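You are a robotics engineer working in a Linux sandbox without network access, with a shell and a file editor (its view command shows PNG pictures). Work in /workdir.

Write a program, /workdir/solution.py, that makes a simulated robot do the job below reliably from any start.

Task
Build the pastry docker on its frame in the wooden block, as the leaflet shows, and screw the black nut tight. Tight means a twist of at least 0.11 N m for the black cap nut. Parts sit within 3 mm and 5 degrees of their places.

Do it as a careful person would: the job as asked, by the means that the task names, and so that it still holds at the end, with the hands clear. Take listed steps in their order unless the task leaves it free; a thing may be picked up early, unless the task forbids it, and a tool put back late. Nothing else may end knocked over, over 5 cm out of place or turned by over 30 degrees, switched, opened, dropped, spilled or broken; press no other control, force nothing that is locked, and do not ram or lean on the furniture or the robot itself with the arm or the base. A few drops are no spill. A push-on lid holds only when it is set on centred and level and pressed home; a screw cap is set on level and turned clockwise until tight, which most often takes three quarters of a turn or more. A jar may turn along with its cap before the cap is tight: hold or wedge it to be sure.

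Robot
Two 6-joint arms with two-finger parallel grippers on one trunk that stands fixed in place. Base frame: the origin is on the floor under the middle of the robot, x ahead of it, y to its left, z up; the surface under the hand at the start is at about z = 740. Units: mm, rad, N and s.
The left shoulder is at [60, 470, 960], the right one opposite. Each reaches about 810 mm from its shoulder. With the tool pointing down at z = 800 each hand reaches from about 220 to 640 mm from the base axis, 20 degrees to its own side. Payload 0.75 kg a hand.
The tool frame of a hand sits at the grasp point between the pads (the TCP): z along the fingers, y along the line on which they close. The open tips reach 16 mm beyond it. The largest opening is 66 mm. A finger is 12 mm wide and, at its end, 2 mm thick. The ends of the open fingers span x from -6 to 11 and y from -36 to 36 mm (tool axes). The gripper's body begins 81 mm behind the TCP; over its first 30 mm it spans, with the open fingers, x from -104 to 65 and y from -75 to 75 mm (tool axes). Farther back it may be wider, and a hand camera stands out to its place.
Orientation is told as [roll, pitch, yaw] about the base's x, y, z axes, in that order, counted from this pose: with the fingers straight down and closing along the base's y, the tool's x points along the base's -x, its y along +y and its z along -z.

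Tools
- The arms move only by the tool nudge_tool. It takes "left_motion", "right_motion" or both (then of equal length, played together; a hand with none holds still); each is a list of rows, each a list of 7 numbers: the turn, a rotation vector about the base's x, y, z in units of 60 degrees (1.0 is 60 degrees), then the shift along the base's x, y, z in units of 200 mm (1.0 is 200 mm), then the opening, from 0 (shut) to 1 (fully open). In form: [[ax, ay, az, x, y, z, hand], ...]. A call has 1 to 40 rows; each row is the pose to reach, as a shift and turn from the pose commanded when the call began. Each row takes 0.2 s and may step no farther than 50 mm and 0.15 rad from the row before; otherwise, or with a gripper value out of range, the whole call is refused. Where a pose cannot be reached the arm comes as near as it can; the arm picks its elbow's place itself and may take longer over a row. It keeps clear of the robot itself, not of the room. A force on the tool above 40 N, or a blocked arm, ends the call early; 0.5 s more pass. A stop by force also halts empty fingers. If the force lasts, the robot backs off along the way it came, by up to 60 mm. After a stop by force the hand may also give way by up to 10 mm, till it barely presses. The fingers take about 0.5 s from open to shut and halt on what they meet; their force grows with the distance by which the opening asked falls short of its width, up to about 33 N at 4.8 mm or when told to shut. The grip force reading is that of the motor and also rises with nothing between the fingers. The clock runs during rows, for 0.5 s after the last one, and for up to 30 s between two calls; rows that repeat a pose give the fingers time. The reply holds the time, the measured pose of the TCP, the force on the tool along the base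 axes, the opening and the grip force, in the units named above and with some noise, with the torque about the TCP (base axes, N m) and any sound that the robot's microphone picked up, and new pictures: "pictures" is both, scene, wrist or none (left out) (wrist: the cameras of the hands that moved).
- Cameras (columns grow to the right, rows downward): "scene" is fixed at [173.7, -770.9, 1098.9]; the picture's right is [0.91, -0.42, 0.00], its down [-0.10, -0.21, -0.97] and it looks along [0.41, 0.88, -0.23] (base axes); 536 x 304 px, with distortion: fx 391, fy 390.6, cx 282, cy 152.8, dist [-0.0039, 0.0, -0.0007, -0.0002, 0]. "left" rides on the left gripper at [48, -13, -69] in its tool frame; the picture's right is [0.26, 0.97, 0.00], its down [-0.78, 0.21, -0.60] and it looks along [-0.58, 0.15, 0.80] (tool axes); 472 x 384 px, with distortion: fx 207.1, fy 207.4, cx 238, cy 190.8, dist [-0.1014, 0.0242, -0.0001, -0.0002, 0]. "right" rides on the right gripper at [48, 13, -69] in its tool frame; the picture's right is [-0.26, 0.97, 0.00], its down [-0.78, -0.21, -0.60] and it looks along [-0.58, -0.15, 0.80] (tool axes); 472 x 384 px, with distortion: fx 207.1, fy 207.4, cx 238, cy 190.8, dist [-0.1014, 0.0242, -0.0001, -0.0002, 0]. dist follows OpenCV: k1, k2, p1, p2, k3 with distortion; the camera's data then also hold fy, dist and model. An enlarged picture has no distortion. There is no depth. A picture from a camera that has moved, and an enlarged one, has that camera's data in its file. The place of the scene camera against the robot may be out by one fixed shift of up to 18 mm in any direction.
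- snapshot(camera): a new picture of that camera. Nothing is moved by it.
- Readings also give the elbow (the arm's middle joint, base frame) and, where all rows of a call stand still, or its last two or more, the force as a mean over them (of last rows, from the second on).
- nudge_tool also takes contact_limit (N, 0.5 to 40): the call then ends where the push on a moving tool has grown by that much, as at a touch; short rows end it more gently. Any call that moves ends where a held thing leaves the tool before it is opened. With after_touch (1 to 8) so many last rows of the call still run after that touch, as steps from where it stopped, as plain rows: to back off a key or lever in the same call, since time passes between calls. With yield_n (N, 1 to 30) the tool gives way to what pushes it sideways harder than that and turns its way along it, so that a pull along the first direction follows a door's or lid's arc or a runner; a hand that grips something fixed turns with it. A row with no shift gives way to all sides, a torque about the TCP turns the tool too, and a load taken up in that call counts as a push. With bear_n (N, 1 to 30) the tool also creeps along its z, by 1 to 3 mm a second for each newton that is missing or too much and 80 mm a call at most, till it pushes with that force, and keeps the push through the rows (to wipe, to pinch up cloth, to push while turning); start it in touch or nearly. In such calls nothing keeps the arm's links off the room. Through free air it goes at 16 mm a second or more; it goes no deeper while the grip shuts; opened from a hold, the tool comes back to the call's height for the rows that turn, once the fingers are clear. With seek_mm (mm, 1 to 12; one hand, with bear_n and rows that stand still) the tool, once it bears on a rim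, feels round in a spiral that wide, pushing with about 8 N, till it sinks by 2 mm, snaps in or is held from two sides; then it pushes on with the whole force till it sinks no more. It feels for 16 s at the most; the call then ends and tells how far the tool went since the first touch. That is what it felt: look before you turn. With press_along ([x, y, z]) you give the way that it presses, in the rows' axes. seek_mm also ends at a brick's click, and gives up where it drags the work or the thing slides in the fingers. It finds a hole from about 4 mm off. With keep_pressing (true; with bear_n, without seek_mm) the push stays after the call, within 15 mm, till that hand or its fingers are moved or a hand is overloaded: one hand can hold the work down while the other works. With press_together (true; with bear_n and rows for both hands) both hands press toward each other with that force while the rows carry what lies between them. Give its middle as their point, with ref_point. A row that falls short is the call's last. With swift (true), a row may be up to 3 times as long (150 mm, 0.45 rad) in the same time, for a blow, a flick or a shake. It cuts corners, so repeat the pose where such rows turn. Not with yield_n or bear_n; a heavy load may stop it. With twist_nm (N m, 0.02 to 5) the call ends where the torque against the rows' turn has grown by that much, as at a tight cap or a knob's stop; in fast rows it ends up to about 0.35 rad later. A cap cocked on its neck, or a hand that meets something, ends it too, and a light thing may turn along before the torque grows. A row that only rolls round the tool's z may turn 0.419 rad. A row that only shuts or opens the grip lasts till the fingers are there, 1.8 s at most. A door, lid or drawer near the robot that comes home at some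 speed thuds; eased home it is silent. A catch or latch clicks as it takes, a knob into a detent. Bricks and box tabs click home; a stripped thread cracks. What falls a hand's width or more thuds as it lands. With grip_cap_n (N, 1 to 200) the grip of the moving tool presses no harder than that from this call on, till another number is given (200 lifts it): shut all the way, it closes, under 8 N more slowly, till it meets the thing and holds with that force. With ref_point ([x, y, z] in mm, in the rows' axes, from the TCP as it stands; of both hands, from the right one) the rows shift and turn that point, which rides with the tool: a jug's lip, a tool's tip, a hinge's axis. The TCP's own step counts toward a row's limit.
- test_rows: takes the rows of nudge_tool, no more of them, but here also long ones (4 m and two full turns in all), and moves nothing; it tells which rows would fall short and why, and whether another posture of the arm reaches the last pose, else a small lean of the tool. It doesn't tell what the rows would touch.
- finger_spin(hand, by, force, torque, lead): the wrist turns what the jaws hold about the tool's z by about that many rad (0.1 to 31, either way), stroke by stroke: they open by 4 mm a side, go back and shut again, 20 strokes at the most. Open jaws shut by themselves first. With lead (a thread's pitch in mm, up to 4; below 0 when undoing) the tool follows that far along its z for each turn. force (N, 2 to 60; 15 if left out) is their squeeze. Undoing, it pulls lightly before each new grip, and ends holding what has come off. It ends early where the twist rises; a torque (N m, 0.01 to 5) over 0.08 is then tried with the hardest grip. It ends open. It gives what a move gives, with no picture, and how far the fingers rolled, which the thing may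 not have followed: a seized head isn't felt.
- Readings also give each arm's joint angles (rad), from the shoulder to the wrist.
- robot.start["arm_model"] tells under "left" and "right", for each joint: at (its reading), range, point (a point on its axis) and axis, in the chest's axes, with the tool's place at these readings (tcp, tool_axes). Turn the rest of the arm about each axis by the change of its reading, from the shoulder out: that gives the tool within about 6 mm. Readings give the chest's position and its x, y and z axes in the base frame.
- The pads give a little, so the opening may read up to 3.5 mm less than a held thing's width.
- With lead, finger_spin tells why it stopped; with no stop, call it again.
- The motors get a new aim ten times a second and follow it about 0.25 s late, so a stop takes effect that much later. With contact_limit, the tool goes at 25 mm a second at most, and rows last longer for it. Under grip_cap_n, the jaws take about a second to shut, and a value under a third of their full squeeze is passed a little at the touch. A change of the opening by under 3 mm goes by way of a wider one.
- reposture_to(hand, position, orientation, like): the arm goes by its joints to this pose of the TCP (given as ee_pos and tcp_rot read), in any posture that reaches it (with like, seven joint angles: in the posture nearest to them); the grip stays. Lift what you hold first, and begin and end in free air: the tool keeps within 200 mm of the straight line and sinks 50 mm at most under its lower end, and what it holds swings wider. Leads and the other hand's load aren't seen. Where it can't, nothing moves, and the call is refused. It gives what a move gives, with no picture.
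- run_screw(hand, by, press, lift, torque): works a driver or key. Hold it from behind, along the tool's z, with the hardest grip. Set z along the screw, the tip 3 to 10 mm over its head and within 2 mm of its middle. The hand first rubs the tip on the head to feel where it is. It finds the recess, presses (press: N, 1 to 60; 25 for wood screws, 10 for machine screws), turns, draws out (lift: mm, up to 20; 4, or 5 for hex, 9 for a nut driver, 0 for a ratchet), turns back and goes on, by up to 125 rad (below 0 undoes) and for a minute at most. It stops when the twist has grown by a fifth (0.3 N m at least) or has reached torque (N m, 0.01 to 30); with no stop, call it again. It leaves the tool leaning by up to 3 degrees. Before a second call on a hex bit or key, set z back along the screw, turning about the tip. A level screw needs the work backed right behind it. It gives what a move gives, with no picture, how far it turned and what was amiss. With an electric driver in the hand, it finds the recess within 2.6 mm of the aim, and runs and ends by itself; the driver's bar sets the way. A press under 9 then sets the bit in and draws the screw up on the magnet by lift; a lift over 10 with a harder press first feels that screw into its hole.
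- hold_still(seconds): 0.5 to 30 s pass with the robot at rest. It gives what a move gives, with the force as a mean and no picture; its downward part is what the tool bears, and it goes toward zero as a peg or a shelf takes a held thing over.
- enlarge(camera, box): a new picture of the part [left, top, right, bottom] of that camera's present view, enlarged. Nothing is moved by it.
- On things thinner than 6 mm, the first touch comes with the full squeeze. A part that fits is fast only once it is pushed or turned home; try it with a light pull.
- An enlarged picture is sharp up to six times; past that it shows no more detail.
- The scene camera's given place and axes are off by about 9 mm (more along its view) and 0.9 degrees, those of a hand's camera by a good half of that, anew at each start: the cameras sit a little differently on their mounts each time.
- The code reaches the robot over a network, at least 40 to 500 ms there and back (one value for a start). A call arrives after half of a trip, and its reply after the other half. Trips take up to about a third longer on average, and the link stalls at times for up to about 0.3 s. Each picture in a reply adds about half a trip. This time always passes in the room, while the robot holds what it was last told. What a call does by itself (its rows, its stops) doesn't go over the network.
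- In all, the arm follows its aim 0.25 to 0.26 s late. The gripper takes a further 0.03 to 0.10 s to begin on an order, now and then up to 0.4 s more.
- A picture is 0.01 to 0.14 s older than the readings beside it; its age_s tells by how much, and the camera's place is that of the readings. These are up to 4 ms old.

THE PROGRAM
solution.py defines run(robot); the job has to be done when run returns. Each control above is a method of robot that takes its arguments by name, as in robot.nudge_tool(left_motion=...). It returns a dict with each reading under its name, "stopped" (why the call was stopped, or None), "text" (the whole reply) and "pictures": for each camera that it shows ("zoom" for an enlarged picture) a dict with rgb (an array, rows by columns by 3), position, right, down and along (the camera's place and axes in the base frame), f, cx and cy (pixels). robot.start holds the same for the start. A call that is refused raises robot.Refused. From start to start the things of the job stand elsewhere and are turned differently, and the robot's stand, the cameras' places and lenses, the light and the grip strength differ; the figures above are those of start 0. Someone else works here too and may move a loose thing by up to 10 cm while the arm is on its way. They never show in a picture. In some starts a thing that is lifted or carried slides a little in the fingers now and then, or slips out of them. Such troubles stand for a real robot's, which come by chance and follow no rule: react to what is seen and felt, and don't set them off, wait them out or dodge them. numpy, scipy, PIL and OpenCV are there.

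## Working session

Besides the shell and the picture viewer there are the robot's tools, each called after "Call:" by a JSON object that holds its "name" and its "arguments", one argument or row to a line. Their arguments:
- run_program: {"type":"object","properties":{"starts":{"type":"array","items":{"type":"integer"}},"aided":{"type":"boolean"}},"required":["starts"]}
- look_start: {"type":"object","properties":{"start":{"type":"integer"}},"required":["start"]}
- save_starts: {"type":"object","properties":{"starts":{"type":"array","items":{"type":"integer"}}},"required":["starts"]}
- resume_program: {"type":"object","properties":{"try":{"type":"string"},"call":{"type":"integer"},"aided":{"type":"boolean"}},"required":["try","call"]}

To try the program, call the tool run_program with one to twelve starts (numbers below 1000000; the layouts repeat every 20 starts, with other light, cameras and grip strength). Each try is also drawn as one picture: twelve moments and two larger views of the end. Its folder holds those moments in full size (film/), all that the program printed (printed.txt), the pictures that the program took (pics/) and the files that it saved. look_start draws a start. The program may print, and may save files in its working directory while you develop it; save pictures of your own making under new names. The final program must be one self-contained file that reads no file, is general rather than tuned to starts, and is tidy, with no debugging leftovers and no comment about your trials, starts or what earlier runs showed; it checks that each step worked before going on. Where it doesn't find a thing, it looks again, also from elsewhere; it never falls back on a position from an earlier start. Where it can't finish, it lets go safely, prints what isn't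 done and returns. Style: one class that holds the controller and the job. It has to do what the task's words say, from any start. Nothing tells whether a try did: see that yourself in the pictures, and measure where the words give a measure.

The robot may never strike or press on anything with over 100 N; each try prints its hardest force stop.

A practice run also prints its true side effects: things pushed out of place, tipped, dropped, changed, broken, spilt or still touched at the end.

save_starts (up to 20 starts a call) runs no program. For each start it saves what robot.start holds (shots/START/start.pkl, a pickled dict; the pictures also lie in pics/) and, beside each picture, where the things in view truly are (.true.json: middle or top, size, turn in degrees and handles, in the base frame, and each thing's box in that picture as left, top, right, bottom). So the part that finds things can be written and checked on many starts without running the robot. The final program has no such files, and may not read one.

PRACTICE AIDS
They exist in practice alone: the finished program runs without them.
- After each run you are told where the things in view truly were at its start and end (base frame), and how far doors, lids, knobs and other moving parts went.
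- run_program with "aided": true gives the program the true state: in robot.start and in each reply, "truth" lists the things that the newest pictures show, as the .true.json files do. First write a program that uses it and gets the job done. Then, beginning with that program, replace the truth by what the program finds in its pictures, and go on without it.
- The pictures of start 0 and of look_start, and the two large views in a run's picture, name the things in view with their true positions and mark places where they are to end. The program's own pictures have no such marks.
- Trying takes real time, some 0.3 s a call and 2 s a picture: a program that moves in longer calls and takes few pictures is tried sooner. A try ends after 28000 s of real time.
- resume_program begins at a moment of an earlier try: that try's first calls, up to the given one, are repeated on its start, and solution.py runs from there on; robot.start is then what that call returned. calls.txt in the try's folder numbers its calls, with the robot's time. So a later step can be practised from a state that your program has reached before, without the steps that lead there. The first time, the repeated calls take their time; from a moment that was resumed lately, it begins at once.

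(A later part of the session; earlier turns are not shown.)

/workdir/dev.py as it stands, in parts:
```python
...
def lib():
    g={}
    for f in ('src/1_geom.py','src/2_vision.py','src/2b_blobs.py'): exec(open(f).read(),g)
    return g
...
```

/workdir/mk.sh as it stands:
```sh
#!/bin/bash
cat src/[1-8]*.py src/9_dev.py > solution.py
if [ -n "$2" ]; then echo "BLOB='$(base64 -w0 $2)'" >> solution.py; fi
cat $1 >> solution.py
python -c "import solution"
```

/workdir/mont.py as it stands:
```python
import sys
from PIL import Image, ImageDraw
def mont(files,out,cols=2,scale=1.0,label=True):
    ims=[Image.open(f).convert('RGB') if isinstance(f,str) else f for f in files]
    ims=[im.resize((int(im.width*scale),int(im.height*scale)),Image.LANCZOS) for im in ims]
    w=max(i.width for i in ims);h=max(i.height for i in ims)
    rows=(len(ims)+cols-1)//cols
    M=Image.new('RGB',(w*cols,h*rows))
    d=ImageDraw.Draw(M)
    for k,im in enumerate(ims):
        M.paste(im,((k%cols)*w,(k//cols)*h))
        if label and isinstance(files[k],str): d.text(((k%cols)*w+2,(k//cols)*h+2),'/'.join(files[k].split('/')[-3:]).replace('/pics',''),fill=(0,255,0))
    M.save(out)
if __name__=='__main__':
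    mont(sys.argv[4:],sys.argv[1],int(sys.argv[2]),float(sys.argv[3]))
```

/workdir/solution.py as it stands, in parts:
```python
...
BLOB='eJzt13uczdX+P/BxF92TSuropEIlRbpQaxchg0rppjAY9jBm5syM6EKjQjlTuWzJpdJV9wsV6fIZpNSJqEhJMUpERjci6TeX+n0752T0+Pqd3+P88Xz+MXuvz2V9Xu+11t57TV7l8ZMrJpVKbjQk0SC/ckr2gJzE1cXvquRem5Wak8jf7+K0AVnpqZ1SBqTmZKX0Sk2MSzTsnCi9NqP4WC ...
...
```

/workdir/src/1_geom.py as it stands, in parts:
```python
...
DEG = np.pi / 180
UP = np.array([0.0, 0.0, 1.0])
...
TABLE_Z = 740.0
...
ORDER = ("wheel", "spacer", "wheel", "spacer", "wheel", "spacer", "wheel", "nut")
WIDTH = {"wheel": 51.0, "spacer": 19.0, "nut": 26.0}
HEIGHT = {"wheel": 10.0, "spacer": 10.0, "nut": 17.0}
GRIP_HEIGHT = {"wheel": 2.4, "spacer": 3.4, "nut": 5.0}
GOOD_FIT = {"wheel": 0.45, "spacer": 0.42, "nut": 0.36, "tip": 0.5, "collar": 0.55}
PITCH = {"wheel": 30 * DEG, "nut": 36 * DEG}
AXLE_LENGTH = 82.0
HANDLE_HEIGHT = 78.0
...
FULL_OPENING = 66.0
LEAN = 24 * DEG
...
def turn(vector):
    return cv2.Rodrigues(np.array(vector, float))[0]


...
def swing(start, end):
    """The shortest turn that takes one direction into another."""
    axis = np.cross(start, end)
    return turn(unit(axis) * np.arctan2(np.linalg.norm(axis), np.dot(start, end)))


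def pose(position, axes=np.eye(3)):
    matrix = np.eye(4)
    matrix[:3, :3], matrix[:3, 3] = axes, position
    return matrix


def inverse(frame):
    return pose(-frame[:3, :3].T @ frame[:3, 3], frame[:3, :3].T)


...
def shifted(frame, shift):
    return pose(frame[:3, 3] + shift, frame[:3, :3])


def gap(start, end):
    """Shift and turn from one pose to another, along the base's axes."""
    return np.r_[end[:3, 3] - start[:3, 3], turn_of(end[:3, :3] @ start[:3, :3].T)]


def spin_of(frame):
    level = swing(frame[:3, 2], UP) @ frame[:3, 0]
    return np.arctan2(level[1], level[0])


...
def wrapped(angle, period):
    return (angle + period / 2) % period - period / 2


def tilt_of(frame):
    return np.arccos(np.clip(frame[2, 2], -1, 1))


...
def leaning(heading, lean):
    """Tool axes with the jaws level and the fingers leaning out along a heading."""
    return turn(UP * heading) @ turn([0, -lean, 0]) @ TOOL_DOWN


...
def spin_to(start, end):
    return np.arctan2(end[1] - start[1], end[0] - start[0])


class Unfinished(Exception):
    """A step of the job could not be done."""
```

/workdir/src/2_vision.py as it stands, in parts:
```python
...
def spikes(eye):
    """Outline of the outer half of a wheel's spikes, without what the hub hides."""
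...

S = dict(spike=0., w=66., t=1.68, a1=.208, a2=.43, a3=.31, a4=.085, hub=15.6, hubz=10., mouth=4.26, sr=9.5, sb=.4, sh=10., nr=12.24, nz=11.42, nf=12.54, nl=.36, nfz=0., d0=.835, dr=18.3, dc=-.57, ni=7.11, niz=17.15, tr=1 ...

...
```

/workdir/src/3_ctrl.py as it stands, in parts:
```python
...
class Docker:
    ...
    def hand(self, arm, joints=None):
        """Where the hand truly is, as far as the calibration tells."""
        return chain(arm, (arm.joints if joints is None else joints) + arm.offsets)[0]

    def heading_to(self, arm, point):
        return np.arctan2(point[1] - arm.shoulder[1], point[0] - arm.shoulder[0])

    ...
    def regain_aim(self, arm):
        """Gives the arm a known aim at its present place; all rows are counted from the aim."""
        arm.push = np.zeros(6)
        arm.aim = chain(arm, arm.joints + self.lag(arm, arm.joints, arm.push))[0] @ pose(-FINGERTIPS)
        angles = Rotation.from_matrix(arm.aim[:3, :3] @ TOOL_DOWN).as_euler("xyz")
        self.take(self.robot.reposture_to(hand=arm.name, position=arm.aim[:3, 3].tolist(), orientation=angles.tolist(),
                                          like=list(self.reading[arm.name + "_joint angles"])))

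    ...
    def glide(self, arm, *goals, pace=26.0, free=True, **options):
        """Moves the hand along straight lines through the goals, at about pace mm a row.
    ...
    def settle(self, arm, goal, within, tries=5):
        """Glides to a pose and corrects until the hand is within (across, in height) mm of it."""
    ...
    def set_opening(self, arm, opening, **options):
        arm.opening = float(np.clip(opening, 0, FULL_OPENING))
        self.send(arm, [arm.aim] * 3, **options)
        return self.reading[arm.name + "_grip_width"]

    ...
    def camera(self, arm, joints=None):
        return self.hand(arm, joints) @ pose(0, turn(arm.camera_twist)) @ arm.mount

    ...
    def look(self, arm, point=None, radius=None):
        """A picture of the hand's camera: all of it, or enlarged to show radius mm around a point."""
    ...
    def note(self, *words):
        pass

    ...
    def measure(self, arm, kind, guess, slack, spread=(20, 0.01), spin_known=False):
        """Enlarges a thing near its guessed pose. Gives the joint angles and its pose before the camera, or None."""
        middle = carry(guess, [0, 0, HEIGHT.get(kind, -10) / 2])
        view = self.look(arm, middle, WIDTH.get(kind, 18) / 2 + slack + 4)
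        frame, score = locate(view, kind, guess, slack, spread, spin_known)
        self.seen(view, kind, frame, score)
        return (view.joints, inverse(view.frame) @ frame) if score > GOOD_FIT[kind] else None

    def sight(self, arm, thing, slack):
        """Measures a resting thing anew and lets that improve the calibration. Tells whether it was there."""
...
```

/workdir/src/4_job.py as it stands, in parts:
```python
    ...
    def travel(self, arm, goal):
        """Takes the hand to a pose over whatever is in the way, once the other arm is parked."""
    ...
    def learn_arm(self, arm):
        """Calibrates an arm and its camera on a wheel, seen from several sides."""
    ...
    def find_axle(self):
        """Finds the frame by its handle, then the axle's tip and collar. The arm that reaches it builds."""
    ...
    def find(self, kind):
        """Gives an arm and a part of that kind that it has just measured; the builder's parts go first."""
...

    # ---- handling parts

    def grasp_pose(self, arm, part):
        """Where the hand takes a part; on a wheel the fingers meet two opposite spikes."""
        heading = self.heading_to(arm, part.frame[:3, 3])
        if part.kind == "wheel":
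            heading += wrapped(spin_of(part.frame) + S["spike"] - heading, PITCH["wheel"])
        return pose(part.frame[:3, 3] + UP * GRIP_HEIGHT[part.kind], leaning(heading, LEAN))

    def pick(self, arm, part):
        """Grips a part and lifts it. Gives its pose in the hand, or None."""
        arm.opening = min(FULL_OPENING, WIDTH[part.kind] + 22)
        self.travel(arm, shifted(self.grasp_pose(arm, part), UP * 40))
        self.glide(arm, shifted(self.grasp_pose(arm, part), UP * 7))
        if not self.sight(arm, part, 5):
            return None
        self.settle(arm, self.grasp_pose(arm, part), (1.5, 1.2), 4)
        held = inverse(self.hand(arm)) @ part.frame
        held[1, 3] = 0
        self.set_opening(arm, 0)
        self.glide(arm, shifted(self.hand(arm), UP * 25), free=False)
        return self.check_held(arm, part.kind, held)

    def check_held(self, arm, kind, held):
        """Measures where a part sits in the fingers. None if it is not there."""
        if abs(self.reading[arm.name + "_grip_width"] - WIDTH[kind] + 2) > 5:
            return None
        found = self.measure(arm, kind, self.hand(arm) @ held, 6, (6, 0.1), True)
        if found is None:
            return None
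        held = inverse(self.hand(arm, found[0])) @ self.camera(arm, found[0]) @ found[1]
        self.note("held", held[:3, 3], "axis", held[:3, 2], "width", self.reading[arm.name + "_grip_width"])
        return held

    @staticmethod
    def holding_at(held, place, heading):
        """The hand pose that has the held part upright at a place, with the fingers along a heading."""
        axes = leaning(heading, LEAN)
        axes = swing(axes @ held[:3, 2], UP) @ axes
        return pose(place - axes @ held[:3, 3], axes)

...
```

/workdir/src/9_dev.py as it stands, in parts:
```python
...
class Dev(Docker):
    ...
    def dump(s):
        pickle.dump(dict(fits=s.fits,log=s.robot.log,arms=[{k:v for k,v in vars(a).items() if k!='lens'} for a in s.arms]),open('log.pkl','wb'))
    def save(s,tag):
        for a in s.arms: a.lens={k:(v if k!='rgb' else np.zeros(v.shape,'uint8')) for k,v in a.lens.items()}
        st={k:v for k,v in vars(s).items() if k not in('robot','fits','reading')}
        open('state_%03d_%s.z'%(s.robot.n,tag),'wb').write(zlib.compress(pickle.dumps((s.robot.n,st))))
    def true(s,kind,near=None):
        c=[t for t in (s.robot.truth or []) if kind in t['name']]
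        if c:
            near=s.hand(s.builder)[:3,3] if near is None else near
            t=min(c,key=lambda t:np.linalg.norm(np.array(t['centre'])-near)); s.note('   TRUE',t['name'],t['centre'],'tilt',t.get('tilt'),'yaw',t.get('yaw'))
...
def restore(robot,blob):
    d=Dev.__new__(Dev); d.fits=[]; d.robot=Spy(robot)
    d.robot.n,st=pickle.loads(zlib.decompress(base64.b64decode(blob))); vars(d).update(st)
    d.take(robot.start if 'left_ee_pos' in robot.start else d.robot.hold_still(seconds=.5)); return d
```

```bash
cd /workdir && grep -v calib runs/011_start12/printed.txt | cut -c1-150 | head -36; cd runs/011_start12; python ../../mont.py ../../v/a.png 4 0.8 $(ls fit_*wheel* | sed -n '2,7p;9,13p;15,19p')
```

```text
[44 68s] scan [('wheel', [619.0, 309.0]), ('wheel', [513.0, 222.0]), ('spacer', [629.0, 217.0]), ('nut', [514.0, 312.0])]
[45 68s] seen wheel [511.47 222.65 747.37] axis [-0.01  0.02] score 0.6
[48 74s] seen wheel [510.77 222.26 748.19] axis [-0.04 -0.11] score 0.75
[49 76s] settle [0.48 0.03 0.08] [-0.03 -0.05  0.19]
[52 78s] seen wheel [511.42 222.59 773.17] axis [-0.49 -1.68] score 0.63
[52 78s] held [0.32 0.15 1.88] axis [-0.4  -0.03 -0.91] width 48.3
[52 78s] PICKED 15 48.3 14.3
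[54 83s] seen wheel [545.11  80.53 905.38] axis [-0.14 -0.24] score 0.55
[54 83s] held [0.32 0.19 2.01] axis [-0.41 -0.04 -0.91] width 48.3
[55 83s] seen tip [544.38  78.05 864.51] axis [-0.07 -0.17] score 0.8
[57 88s] from tip [-0.45  3.91 -5.69]
[59 89s] seen wheel [542.06  86.41 895.85] axis [-0.67  0.83] score 0.1
[61 93s] from tip [ 0.46  6.74 -5.89]
[63 94s] seen wheel [540.27  88.09 895.4 ] axis [-0.75 -1.05] score 0.09
[69 106s] scan [('wheel', [623.0, 311.0]), ('wheel', [521.0, 221.0]), ('spacer', [635.0, 216.0]), ('nut', [519.0, 311.0])]
[70 106s] seen wheel [519.35 222.   747.99] axis [-0.1  -0.08] score 0.65
[73 111s] seen wheel [518.63 222.01 748.64] axis [ 0.09 -0.04] score 0.75
[74 113s] settle [ 0.09  0.64 -0.22] [ 0.13 -0.1   0.1 ]
[77 116s] seen wheel [520.97 219.56 778.41] axis [-1.67 -4.57] score 0.67
[77 116s] held [0.12 0.5  0.35] axis [-0.41 -0.09 -0.91] width 49.7
[77 116s] PICKED 0 49.7 0.5
[79 121s] seen wheel [545.52  78.29 909.41] axis [ 0.12 -0.1 ] score 0.59
[79 121s] held [0.13 0.51 0.43] axis [-0.41 -0.08 -0.91] width 49.5
[80 121s] seen tip [547.42  77.71 865.68] axis [1.01 0.06] score 0.78
[82 125s] from tip [-2.02  2.79 -7.66]
[84 126s] seen wheel [547.77  81.47 894.11] axis [ 0.1  -0.15] score 0.63
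[84 126s] held [0.25 0.48 0.28] axis [-0.41 -0.08 -0.91] width 49.4
[86 130s] from tip [0.27 6.72 2.37]
[88 132s] seen wheel [545.11  83.5  892.66] axis [1.85 4.  ] score 0.63
[88 132s] held [0.58 0.14 3.12] axis [-0.36 -0.02 -0.93] width 50.0
[94 143s] scan [('wheel', [624.0, 309.0]), ('wheel', [531.0, 218.0]), ('spacer', [636.0, 216.0]), ('nut', [519.0, 306.0])]
[95 143s] seen wheel [528.6  219.22 748.76] axis [0.1  0.01] score 0.61
[98 148s] seen wheel [528.07 219.39 748.36] axis [ 0.06 -0.13] score 0.76
[99 151s] settle [-2.64  1.7  -2.59] [ 0.33  0.29 -0.19]
[100 152s] settle [-2.66  1.93 -1.6 ] [0.3  0.57 0.19]
[101 153s] settle [-1.05  0.95 -1.51] [-0.05  0.25  0.22]
```

View /workdir/v/a.png

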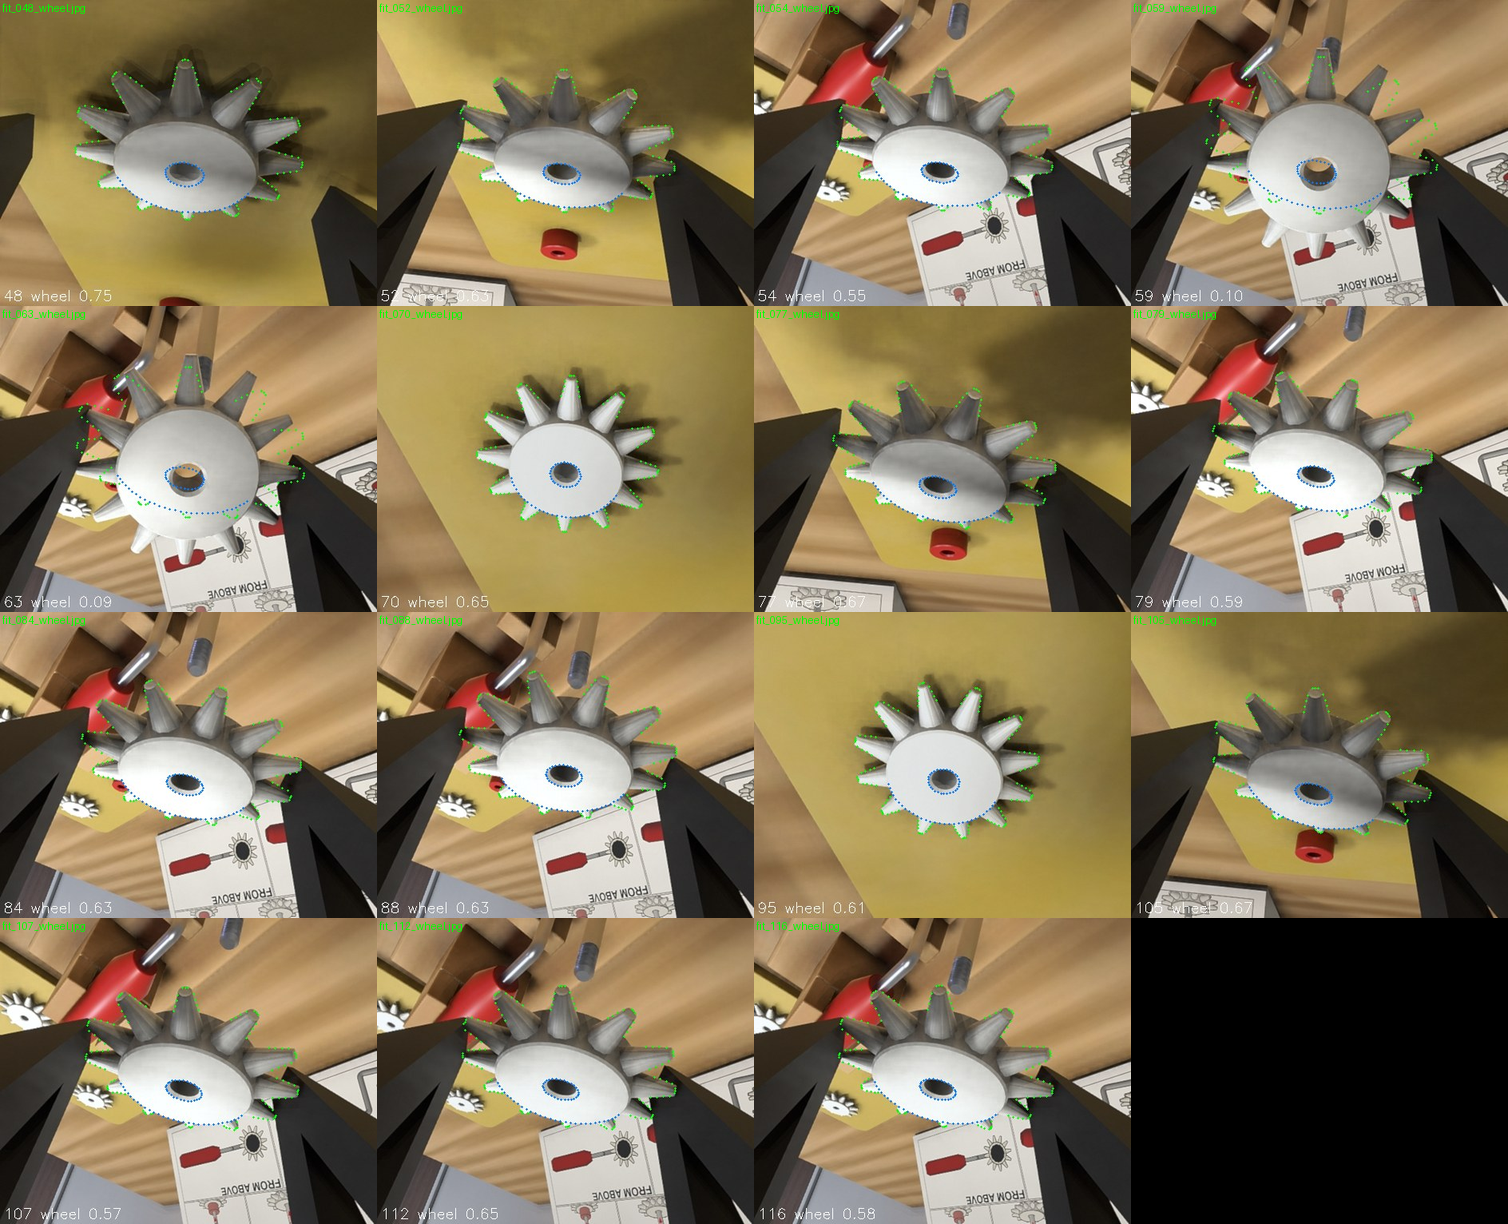

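```bash
cd /workdir && python - <<'EOF'
p='src/1_geom.py'; s=open(p).read()
s=s.replace('GRIP_HEIGHT = {"wheel": 2.4, "spacer": 3.4, "nut": 5.0}','GRIP_HEIGHT = {"wheel": 3.0, "spacer": 3.8, "nut": 6.0}')
s=s.replace('GOOD_FIT = {"wheel": 0.45, "spacer": 0.42, "nut": 0.36, "tip": 0.5, "collar": 0.55}','GOOD_FIT = {"wheel": 0.38, "spacer": 0.38, "nut": 0.38, "tip": 0.52, "collar": 0.55}')
s=s.replace("AXLE_LENGTH = 82.0","AXLE_LENGTH = 81.5")
open(p,'w').write(s)
p='src/2_vision.py'; s=open(p).read()
s=s.replace("spike=0., ","")
open(p,'w').write(s)
p='src/4_job.py'; s=open(p).read()
a=s.index("    # ---- handling parts")
s=s[:a]+'''    # ---- handling parts

    def grasp_pose(self, arm, part):
        """Where the hand takes a part; on a wheel the fingers meet two opposite spikes."""
        heading = self.heading_to(arm, part.frame[:3, 3])
        if part.kind == "wheel":
            heading += wrapped(spin_of(part.frame) - heading, PITCH["wheel"])
        beyond = 1.0 if part.kind == "nut" else 3.0
        return pose(part.frame[:3, 3] + turn(UP * heading) @ [beyond, 0, GRIP_HEIGHT[part.kind]], leaning(heading, LEAN))

    def pick(self, arm, part):
        """Grips a part and lifts it. Gives its pose in the hand, or None."""
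        arm.opening = min(FULL_OPENING, WIDTH[part.kind] + 22)
        self.travel(arm, shifted(self.grasp_pose(arm, part), UP * 40))
        self.glide(arm, shifted(self.grasp_pose(arm, part), UP * 7))
        if not self.sight(arm, part, 5):
            return None
        self.settle(arm, self.grasp_pose(arm, part), (1.6, 1.2), 4)
        held = inverse(self.hand(arm)) @ part.frame
        held[1, 3] = 0
        self.set_opening(arm, 0)
        self.glide(arm, shifted(self.hand(arm), UP * 25), free=False)
        return self.check_held(arm, part.kind, held)

    def holding(self, arm):
        return arm.opening == 0 and self.reading[arm.name + "_grip_width"] > 5

    def check_held(self, arm, kind, held):
        """Measures where a part sits in the fingers. None if it is gone, askew or about to slide out."""
        found = self.holding(arm) and self.measure(arm, kind, self.hand(arm) @ held, 6, (6, 0.1), True)
        if not found:
            return None
        held = inverse(self.hand(arm, found[0])) @ self.camera(arm, found[0]) @ found[1]
        self.note("held", held[:3, 3], "axis", held[:3, 2], "width", self.reading[arm.name + "_grip_width"])
        return held if tilt_of(pose(0, leaning(0, LEAN)) @ held) < 10 * DEG else None

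    @staticmethod
    def holding_at(held, place, heading):
        """The hand pose that has the held part upright at a place, with the fingers along a heading."""
        axes = leaning(heading, LEAN)
        axes = swing(axes @ held[:3, 2], UP) @ axes
        return pose(place - axes @ held[:3, 3], axes)

    def release(self, arm, kind, height):
        self.set_opening(arm, WIDTH[kind] + 16)
        self.glide(arm, shifted(self.hand(arm), UP * max(0, height - self.hand(arm)[2, 3])), free=False)
        arm.opening = FULL_OPENING

    def set_down(self, arm, kind):
        """Sets whatever the hand holds on the table between the arms, and opens it."""
        if not self.holding(arm):
            arm.opening = FULL_OPENING
            self.glide(arm, shifted(self.hand(arm), UP * 20), free=False)
            return
        middle = (self.builder.shoulder + self.helper.shoulder) / 2
        spot = np.array([middle[0] + 305, middle[1], TABLE_Z])
        goal = pose(spot + UP * GRIP_HEIGHT[kind], leaning(self.heading_to(arm, spot), LEAN))
        self.travel(arm, shifted(goal, UP * 30))
        for depth in (3, 8, 13):
            self.glide(arm, shifted(goal, -UP * depth), pace=6, free=False)
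            self.note("set down", gap(goal, self.hand(arm))[:3])
            if gap(goal, self.hand(arm))[2] > 3 - depth:
                break
        self.release(arm, kind, TABLE_Z + 50)
        self.spotted.append(SimpleNamespace(kind=kind, frame=pose(spot)))

    def fetch(self, kind):
        """Ends with a part of that kind in the builder's hand. Gives its pose there."""
        for _ in range(10):
            arm, part = self.find(kind)
            held = self.pick(arm, part)
            if held is not None and arm is self.builder:
                return held
            if not self.holding(arm):
                self.spotted.append(part)
            self.set_down(arm, kind)
        raise Unfinished(f"a {kind} could not be picked up")

    # ---- building

    def axle_heading(self):
        """The heading at the axle that keeps the fingers clear of the frame's bend."""
        tip = self.tip.frame[:3, 3]
        heading = self.heading_to(self.builder, tip)
        return heading + np.clip(wrapped(spin_to(tip, self.handle) - heading, np.pi), -20 * DEG, 20 * DEG)

    def over_tip(self, held, height):
        return self.holding_at(held, self.tip.frame[:3, 3] + UP * height, self.axle_heading())

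    def from_tip(self, held):
        way = (self.hand(self.builder) @ held)[:3, 3] - self.tip.frame[:3, 3]
        self.note("from tip", way)
        return way

    def line_up(self, kind, held):
        """Measures the held part and the tip from one pose. Gives the part's pose in the hand, or None."""
        arm = self.builder
        self.travel(arm, self.over_tip(held, 40))
        self.tip.sightings = []
        if not (self.sight(arm, self.tip, 6) or self.sight(arm, self.tip, 25)):
            raise Unfinished("the axle's tip is no longer seen")
        return self.check_held(arm, kind, held)

    def hover(self, held):
        """Brings the held part to just above the tip, centred."""
        self.glide(self.builder, self.over_tip(held, 10))
        for _ in range(5):
            self.glide(self.builder, self.over_tip(held, 3.5), pace=4)
            way = self.from_tip(held)
            if np.hypot(*way[:2]) < 0.9 or way[2] < -1:
                break

    def slip_on(self, held):
        """Lowers the held part lightly on the tip. Tells whether it sank."""
        self.hover(held)
        miss = np.zeros(3)
        for depth in (5, 9):
            self.glide(self.builder, shifted(self.over_tip(held, -depth), -miss), pace=3, free=False)
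            way = self.from_tip(held)
            if way[2] < -3.5:
                return True
            miss[:2] = way[:2]
        return False

    def thread(self, kind, held, seat):
        """Puts the held part on the axle, lowers it to its seat and lets go. Tells whether it got there."""
        arm = self.builder
        for _ in range(8):
            held = self.line_up(kind, held)
            if held is None:
                break
            if self.slip_on(held):
                self.glide(arm, self.over_tip(held, -13), pace=6, free=False)
                seen = self.check_held(arm, kind, held)
                if seen is not None and np.hypot(*self.from_tip(seen)[:2]) < 5 and self.from_tip(seen)[2] < -6:
                    self.glide(arm, self.over_tip(seen, seat + 1), pace=10, free=False)
                    self.from_tip(seen)
                    self.release(arm, kind, self.tip.frame[2, 3] + 30)
                    return True
        self.set_down(arm, kind)
        return False

    def seated(self, kind, seat):
        """Whether a part of that kind is seen on the axle at its seat, counted from the tip."""
        arm, place = self.builder, self.tip.frame[:3, 3] + UP * seat
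        for side in (0, 25, -25):
            if side or np.linalg.norm(gap(self.hand(arm), self.tip.frame)[:2]) > 15:
                self.travel(arm, pose(self.tip.frame[:3, 3] + UP * 30, leaning(self.axle_heading() + side * DEG, LEAN)))
            found = self.measure(arm, kind, pose(place), 5, (4, 0.02))
            if found and np.abs((self.camera(arm, found[0]) @ found[1])[:3, 3] - place).max() < 4.5:
                return True
        return False

    def stack(self, kind, seat):
        for _ in range(6):
            threaded = self.thread(kind, self.fetch(kind), seat)
            if self.seated(kind, seat):
                return
            if threaded:
                raise Unfinished(f"a {kind} went on the axle but is not seen at its place")
        raise Unfinished(f"a {kind} would not go on the axle")
'''
open(p,'w').write(s)
EOF
cat > x4.py <<'EOF'
def run(robot):
    d=Dev(robot)
    try:
        for arm in d.arms: d.regain_aim(arm)
        for arm in d.arms[::-1]: d.learn_arm(arm)
        d.find_axle(); d.save('axle')
        for level,kind in enumerate(ORDER[:-1]):
            d.stack(kind,10*level-81.5); d.note('=== LEVEL',level,kind); d.save('level%d'%level)
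        d.held=d.fetch('nut'); d.held=d.line_up('nut',d.held); d.save('nut')
    finally: d.dump()
EOF
./mk.sh x4.py
```

```text
(no output)
```

Call:
{"name": "run_program", "arguments": {
  "starts": [5,13],
  "aided": true
}}

```text
start 5: the program crashed; ended at 122 s after 70 calls; force stops 0; side effects: none; picture: runs/012_start5/film.png
truly, at the start (base frame, mm): spiked wheel middle [511.0, 197.0, 754.0], turned -89.0 degrees; red spacer middle [625.0, -182.0, 754.0], turned -85.0 degrees; spiked wheel middle [511.0, -202.0, 754.0], turned -73.0 degrees; red spacer middle [624.0, 195.0, 754.0], turned -89.0 degrees; spiked wheel middle [617.0, 282.0, 754.0], turned -69.0 degrees; red spacer middle [513.0, -290.0, 754.0], turned -85.0 degrees; spiked wheel middle [622.0, -273.0, 754.0], turned -78.0 degrees; black cap nut middle [512.0, 285.0, 757.0], turned -89.0 degrees; docker frame middle [536.0, -13.0, 817.0], turned -90.0 degrees; yellow cutting board middle [569.0, -237.0, 744.0], turned -85.0 degrees; wooden assembly block middle [536.0, 0.0, 783.0], turned -90.0 degrees; yellow cutting board middle [568.0, 238.0, 744.0], turned -89.0 degrees
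truly, at the end (base frame, mm): spiked wheel middle [511.0, 197.0, 754.0], turned -89.0 degrees; red spacer middle [625.0, -182.0, 754.0], turned -85.0 degrees; spiked wheel middle [511.0, -202.0, 754.0], turned -73.0 degrees; red spacer middle [624.0, 195.0, 754.0], turned -89.0 degrees; spiked wheel middle [617.0, 282.0, 754.0], turned -69.0 degrees; red spacer middle [513.0, -290.0, 754.0], turned -85.0 degrees; spiked wheel middle [622.0, -273.0, 754.0], turned -78.0 degrees; black cap nut middle [512.0, 285.0, 757.0], turned -89.0 degrees; docker frame middle [536.0, -13.0, 817.0], turned -90.0 degrees; yellow cutting board middle [569.0, -237.0, 744.0], turned -85.0 degrees; wooden assembly block middle [536.0, 0.0, 783.0], turned -90.0 degrees; yellow cutting board middle [568.0, 238.0, 744.0], turned -89.0 degrees; docker leaflet middle [836.0, 29.0, 873.0], turned -90.0 degrees
 -0.12  0.03  7.   -1.91  1.36  0.88 -0.17  0.02] rms 0.63
[33 54s] seen wheel [616.96 254.89 748.63] axis [0.19 0.01] score 0.75
[33 54s] calibration [-0.    0.02 -0.39  7.03 -1.71  1.6   0.76 -0.13  0.02] rms 0.65
[35 57s] seen wheel [617.52 254.11 749.1 ] axis [-0.09  0.08] score 0.69
[35 57s] calibration [-0.    0.03 -0.37  7.05 -1.73  1.52  0.76 -0.12  0.02] rms 0.62
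[37 61s] scan [('wheel', [619.0, 253.0]), ('wheel', [509.0, 172.0]), ('spacer', [625.0, 164.0]), ('nut', [514.0, 262.0])]
[39 65s] scan [('wheel', [602.0, -306.0]), ('wheel', [491.0, -229.0]), ('wheel', [509.0, 173.0]), ('spacer', [624.0, 166.0])]
[41 70s] scan [('wheel', [603.0, -309.0]), ('wheel', [513.0, 171.0])]
[43 73s] scan [('wheel', [510.0, 171.0])]
[45 77s] scan [('wheel', [619.0, 250.0]), ('spacer', [623.0, 161.0])]
[47 82s] scan [('wheel', [491.0, -229.0]), ('wheel', [619.0, 255.0]), ('wheel', [508.0, 173.0]), ('spacer', [488.0, -317.0]), ('spacer', [623.0, 166.0])]
[49 85s] scan [('wheel', [618.0, 253.0]), ('spacer', [623.0, 164.0])]
[51 88s] scan [('wheel', [606.0, -310.0]), ('wheel', [619.0, 254.0]), ('wheel', [509.0, 172.0]), ('spacer', [624.0, 164.0]), ('nut', [514.0, 262.0])]
[54 95s] scan [('wheel', [623.0, 299.0]), ('wheel', [514.0, 210.0]), ('wheel', [512.0, -201.0]), ('spacer', [630.0, -181.0])]
[56 98s] scan [('wheel', [517.0, 218.0]), ('wheel', [515.0, -197.0]), ('spacer', [518.0, -287.0])]
[58 102s] scan [('wheel', [626.0, -266.0]), ('wheel', [509.0, -193.0])]
[60 106s] scan [('wheel', [621.0, -267.0]), ('spacer', [625.0, -172.0])]
[62 110s] scan [('wheel', [623.0, -275.0]), ('wheel', [510.0, -201.0]), ('spacer', [627.0, -182.0])]
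[64 113s] seen collar [ 517.88 -190.07  770.6 ] axis [ 0.01 -0.  ] score 0.07
[66 116s] scan [('wheel', [621.0, -271.0]), ('spacer', [624.0, -177.0])]
[68 119s] scan [('wheel', [624.0, -270.0]), ('wheel', [509.0, -198.0]), ('spacer', [627.0, -177.0]), ('spacer', [512.0, -288.0])]
[70 122s] seen collar [ 516.57 -192.61  777.11] axis [0. 0.] score 0.03
Traceback (most recent call last):
  File "solution.py", line 979, in run
    d.find_axle(); d.save('axle')
    ~~~~~~~~~~~^^
  File "solution.py", line 731, in find_axle
    raise Unfinished("the frame's axle was not found")
<run_path>.Unfinished: the frame's axle was not found

start 13: the program ran to its end; ended at 463 s after 294 calls; force stops 0; side effects: docker nut is still touched; picture: runs/012_start13/film.png
truly, at the start (base frame, mm): spiked wheel middle [508.0, 210.0, 754.0], turned -90.0 degrees; red spacer middle [626.0, -200.0, 754.0], turned -90.0 degrees; spiked wheel middle [511.0, -210.0, 754.0], turned -78.0 degrees; red spacer middle [621.0, 205.0, 754.0], turned -90.0 degrees; spiked wheel middle [616.0, 292.0, 754.0], turned -70.0 degrees; red spacer middle [506.0, -298.0, 754.0], turned -90.0 degrees; spiked wheel middle [616.0, -290.0, 754.0], turned -83.0 degrees; black cap nut middle [511.0, 298.0, 757.0], turned -90.0 degrees; docker frame middle [536.0, -13.0, 817.0], turned -90.0 degrees; wooden assembly block middle [536.0, 0.0, 783.0], turned -90.0 degrees; yellow cutting board middle [566.0, -250.0, 744.0], turned -90.0 degrees
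truly, at the end (base frame, mm): spiked wheel middle [535.0, 64.0, 789.0], turned -121.0 degrees; red spacer middle [535.0, 64.0, 839.0], turned -61.0 degrees; spiked wheel middle [535.0, 64.0, 829.0], turned -61.0 degrees; red spacer middle [535.0, 64.0, 799.0], turned -125.0 degrees; spiked wheel middle [535.0, 64.0, 809.0], turned -117.0 degrees; red spacer middle [535.0, 65.0, 819.0], turned -49.0 degrees; spiked wheel middle [534.0, 65.0, 849.0], turned -31.0 degrees; black cap nut middle [535.0, 65.0, 913.0], turned -131.0 degrees; docker frame middle [536.0, -14.0, 817.0], turned -89.0 degrees; wooden assembly block middle [536.0, 0.0, 783.0], turned -90.0 degrees; yellow cutting board middle [566.0, 250.0, 744.0], turned -90.0 degrees; docker leaflet middle [809.0, 19.0, 873.0], turned -95.0 degrees; yellow cutting board middle [566.0, -250.0, 744.0], turned -90.0 degrees
 -0.99  0.28  0.18  0.35  0.04] rms 0.47
[248 388s] seen wheel [ 621.87 -293.88  752.28] axis [ 0.08 -0.18] score 0.7
[248 388s] calibration [-0.   -0.26 -0.06 -0.9  -0.99  0.28  0.2   0.33  0.04] rms 0.46
[249 390s] settle [-2.09 -0.19 -1.24] [-0.06  0.38  0.21]
[250 391s] settle [-0.53 -0.48 -0.7 ] [-0.03  0.1   0.04]
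[253 394s] seen wheel [ 621.85 -293.17  775.57] axis [-0.07  0.14] score 0.62
[253 394s] held [ 3.67 -0.4   2.09] axis [-0.4   0.   -0.92] width 49.8
[255 402s] set down [1.4  2.58 2.47]
[260 415s] scan [('wheel', [345.0, 4.0])]
[261 415s] seen wheel [347.01   2.14 741.46] axis [-0.33 -0.32] score 0.69
[261 415s] calibration [-0.   -0.04 -0.34 -0.43  3.93 -2.23  0.24  0.85 -0.01] rms 1.01
[264 421s] seen wheel [346.39   2.17 741.76] axis [-0.33 -0.36] score 0.74
[264 421s] calibration [-0.   -0.1  -0.34 -0.41  3.95 -2.19  0.25  0.87 -0.02] rms 1.02
[265 423s] settle [-1.86  1.31 -0.45] [ 0.25  0.16 -0.35]
[266 424s] settle [0.15 0.32 0.27] [-0.26 -0.1   0.03]
[269 427s] seen wheel [345.77   1.19 766.85] axis [1.04 0.53] score 0.71
[269 427s] held [ 3.83 -0.19  1.06] axis [-0.41  0.03 -0.91] width 49.7
[271 431s] seen tip [523.8   64.66 869.09] axis [-0.58  0.  ] score 0.84
[272 431s] seen wheel [523.75  61.14 909.46] axis [0.05 0.3 ] score 0.58
[272 431s] held [ 3.62 -0.12  1.32] axis [-0.41  0.03 -0.91] width 49.7
[274 435s] from tip [-0.1  -0.16  5.  ]
[275 437s] from tip [-0.19 -0.43 -4.59]
[277 438s] seen wheel [523.09  63.81 857.74] axis [-0.41  0.46] score 0.62
[277 438s] held [ 3.82 -0.2   1.12] axis [-0.41  0.03 -0.91] width 49.7
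[277 438s] from tip [ -0.07  -0.47 -11.71]
[277 438s] from tip [ -0.07  -0.47 -11.71]
[278 440s] from tip [ -0.72   0.37 -19.91]
[281 443s] seen wheel [522.65  65.04 848.04] axis [-0.62 -0.29] score 0.68
[281 443s] === LEVEL 6 wheel
[283 447s] scan [('nut', [505.0, 298.0])]
[284 447s] seen nut [500.13 298.72 752.68] axis [-0.06 -0.06] score 0.68
[287 452s] seen nut [499.09 298.77 753.06] axis [0.05 0.01] score 0.54
[287 452s] calibration [-0.   -0.11 -0.43 -0.41  4.01 -2.2   0.26  0.92 -0.02] rms 1.01
[288 455s] settle [-0.77  0.75 -0.3 ] [ 0.04 -0.13  0.06]
[291 458s] seen nut [503.64 297.04 775.89] axis [-2.15  0.89] score 0.5
[291 458s] held [2.8  0.06 7.03] axis [-0.37  0.01 -0.93] width 24.5
[293 462s] seen tip [522.99  64.01 869.28] axis [-0.78 -0.14] score 0.7
[294 462s] seen nut [523.57  64.79 908.94] axis [-0.53 -0.03] score 0.51
[294 462s] held [3.02 0.15 6.71] axis [-0.37  0.   -0.93] width 24.5
```

```bash
cd /workdir && cat > x6.py <<'EOF'
def run(robot):
    d=restore(robot,BLOB); arm=d.builder
    def rd(tag): d.note(tag,'F',d.reading['left_wrist_force'],'T',d.reading['left_torque'],'w',d.reading['left_grip_width'])
    try:
        h0=d.heading_to(arm,d.tip.frame[:3,3]); H=[h0+45*DEG]
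        d.axle_heading=lambda:H[0]
        held=d.line_up('nut',d.held)
        d.hover(held); rd('hover')
        for depth in(3,7,12):
            d.glide(arm,d.over_tip(held,-depth),pace=3,free=False); d.from_tip(held); rd(depth)
        s=d.check_held(arm,'nut',held); d.from_tip(s); d.true('nut')
        z=d.from_tip(held)[2]
        for k in range(3):
            H[0]-=30*DEG
            d.glide(arm,d.over_tip(held,z-5),pace=16,free=False); d.from_tip(held); rd('turn')
            s=d.check_held(arm,'nut',held); d.true('nut')
        d.set_opening(arm,40); d.look(arm,d.tip.frame[:3,3],35); d.true('nut')
        d.held=held; del d.axle_heading; d.save('on')
    finally: d.dump()
EOF
./mk.sh x6.py runs/012_start13/state_294_nut.z; python mont.py v/a.png 4 0.85 $(ls runs/012_start5/pics/*_left.png | sed -n '4,11p') $(ls runs/012_start5/pics/*_right.png | sed -n '4,7p')
```

```text
(no output)
```

Call:
{"name": "resume_program", "arguments": {
  "try": "012_start13",
  "call": 294,
  "aided": true
}}

```text
start 13: the program ran to its end; ended at 488 s after 19 calls; force stops 0; side effects: none; picture: runs/013_start13/film.png
truly, at the start (base frame, mm): spiked wheel middle [508.0, 210.0, 754.0], turned -90.0 degrees; red spacer middle [626.0, -200.0, 754.0], turned -90.0 degrees; spiked wheel middle [511.0, -210.0, 754.0], turned -78.0 degrees; red spacer middle [621.0, 205.0, 754.0], turned -90.0 degrees; spiked wheel middle [616.0, 292.0, 754.0], turned -70.0 degrees; red spacer middle [506.0, -298.0, 754.0], turned -90.0 degrees; spiked wheel middle [616.0, -290.0, 754.0], turned -83.0 degrees; black cap nut middle [511.0, 298.0, 757.0], turned -90.0 degrees; docker frame middle [536.0, -13.0, 817.0], turned -90.0 degrees; wooden assembly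 block middle [536.0, 0.0, 783.0], turned -90.0 degrees; yellow cutting board middle [566.0, -250.0, 744.0], turned -90.0 degrees
truly, at the end (base frame, mm): spiked wheel middle [534.0, 69.0, 789.0], turned -119.0 degrees; spiked wheel middle [209.0, -130.0, 745.0], turned -48.0 degrees; red spacer middle [534.0, 69.0, 799.0], turned -124.0 degrees; spiked wheel middle [534.0, 69.0, 809.0], turned -138.0 degrees; red spacer middle [673.0, 34.0, 745.0], turned 161.0 degrees; spiked wheel middle [581.0, 20.0, 773.0], turned 103.0 degrees; black cap nut middle [535.0, 69.0, 870.0], turned -160.0 degrees; docker frame middle [536.0, -10.0, 817.0], turned -89.0 degrees; wooden assembly block middle [535.0, 5.0, 783.0], turned -88.0 degrees; yellow cutting board middle [566.0, 250.0, 744.0], turned -90.0 degrees; docker leaflet middle [809.0, 19.0, 873.0], turned -95.0 degrees; yellow cutting board middle [566.0, -250.0, 744.0], turned -90.0 degrees
[296 464s] seen tip [520.9   70.17 869.61] axis [-0.58  0.18] score 0.89
[297 464s] seen nut [521.1   62.17 912.42] axis [0.06 1.77] score 0.52
[297 464s] held [ 3.63 -0.73  4.69] axis [-0.38  0.02 -0.93] width 24.3
[299 467s] from tip [-1.07 -0.17  0.95]
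[300 469s] from tip [ 0.31 -1.27  4.38]
[301 470s] from tip [0.22 0.21 2.13]
[301 470s] hover F [3.8, -3.5, 0.4] T [-0.01, 0.01, 0.0] w 24.2
[302 471s] from tip [ 1.49 -0.21  0.89]
[302 471s] 3 F [0.9, -2.0, 2.3] T [0.07, 0.06, 0.0] w 24.2
[303 473s] from tip [ 2.66 -1.02 -2.15]
[303 473s] 7 F [0.5, -0.2, 8.0] T [0.08, 0.13, 0.01] w 24.2
[304 475s] from tip [ 2.85 -1.16 -2.36]
[304 475s] 12 F [-2.6, 1.8, 8.5] T [0.14, 0.02, 0.03] w 24.2
[305 475s] seen nut [525.91  69.82 865.35] axis [-0.88  0.85] score 0.49
[305 475s] held [ 2.63 -0.37  7.45] axis [-0.38  0.02 -0.93] width 24.2
[305 475s] from tip [ 4.82 -0.65 -4.51]
[305 475s]    TRUE black cap nut [536.0, 70.0, 870.0] tilt 2 yaw -70.0
[305 475s] from tip [ 2.85 -1.16 -2.36]
[306 478s] from tip [ 2.09 -0.49 -2.07]
[306 478s] turn F [2.8, -2.6, 3.5] T [-0.06, 0.1, 0.04] w 24.2
[307 478s] seen nut [525.03  69.51 865.6 ] axis [-0.23  0.4 ] score 0.56
[307 478s] held [2.66 0.06 7.66] axis [-0.38  0.02 -0.92] width 24.2
[307 478s]    TRUE black cap nut [535.0, 70.0, 870.0] tilt 2 yaw -100.0
[308 482s] from tip [ 2.25 -0.45 -2.8 ]
[308 482s] turn F [-5.9, 4.5, 2.2] T [-0.15, 0.23, 0.09] w 24.2
[309 482s] seen nut [524.12  68.07 864.78] axis [0.08 1.74] score 0.54
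[309 482s] held [ 2.54 -0.18  7.64] axis [-0.36  0.04 -0.93] width 24.2
[309 482s]    TRUE black cap nut [535.0, 69.0, 870.0] tilt 1 yaw -130.0
[310 485s] from tip [ 2.44  0.08 -2.91]
[310 485s] turn F [-2.9, 2.8, 3.4] T [0.02, 0.18, 0.06] w 24.2
[311 485s] seen nut [523.28  67.76 864.96] axis [0.42 1.87] score 0.52
[311 485s] held [ 2.72 -0.04  7.23] axis [-0.35  0.03 -0.93] width 24.2
[311 485s]    TRUE black cap nut [535.0, 69.0, 870.0] tilt 1 yaw -160.0
[313 487s]    TRUE black cap nut [535.0, 69.0, 870.0] tilt 1 yaw -160.0
```

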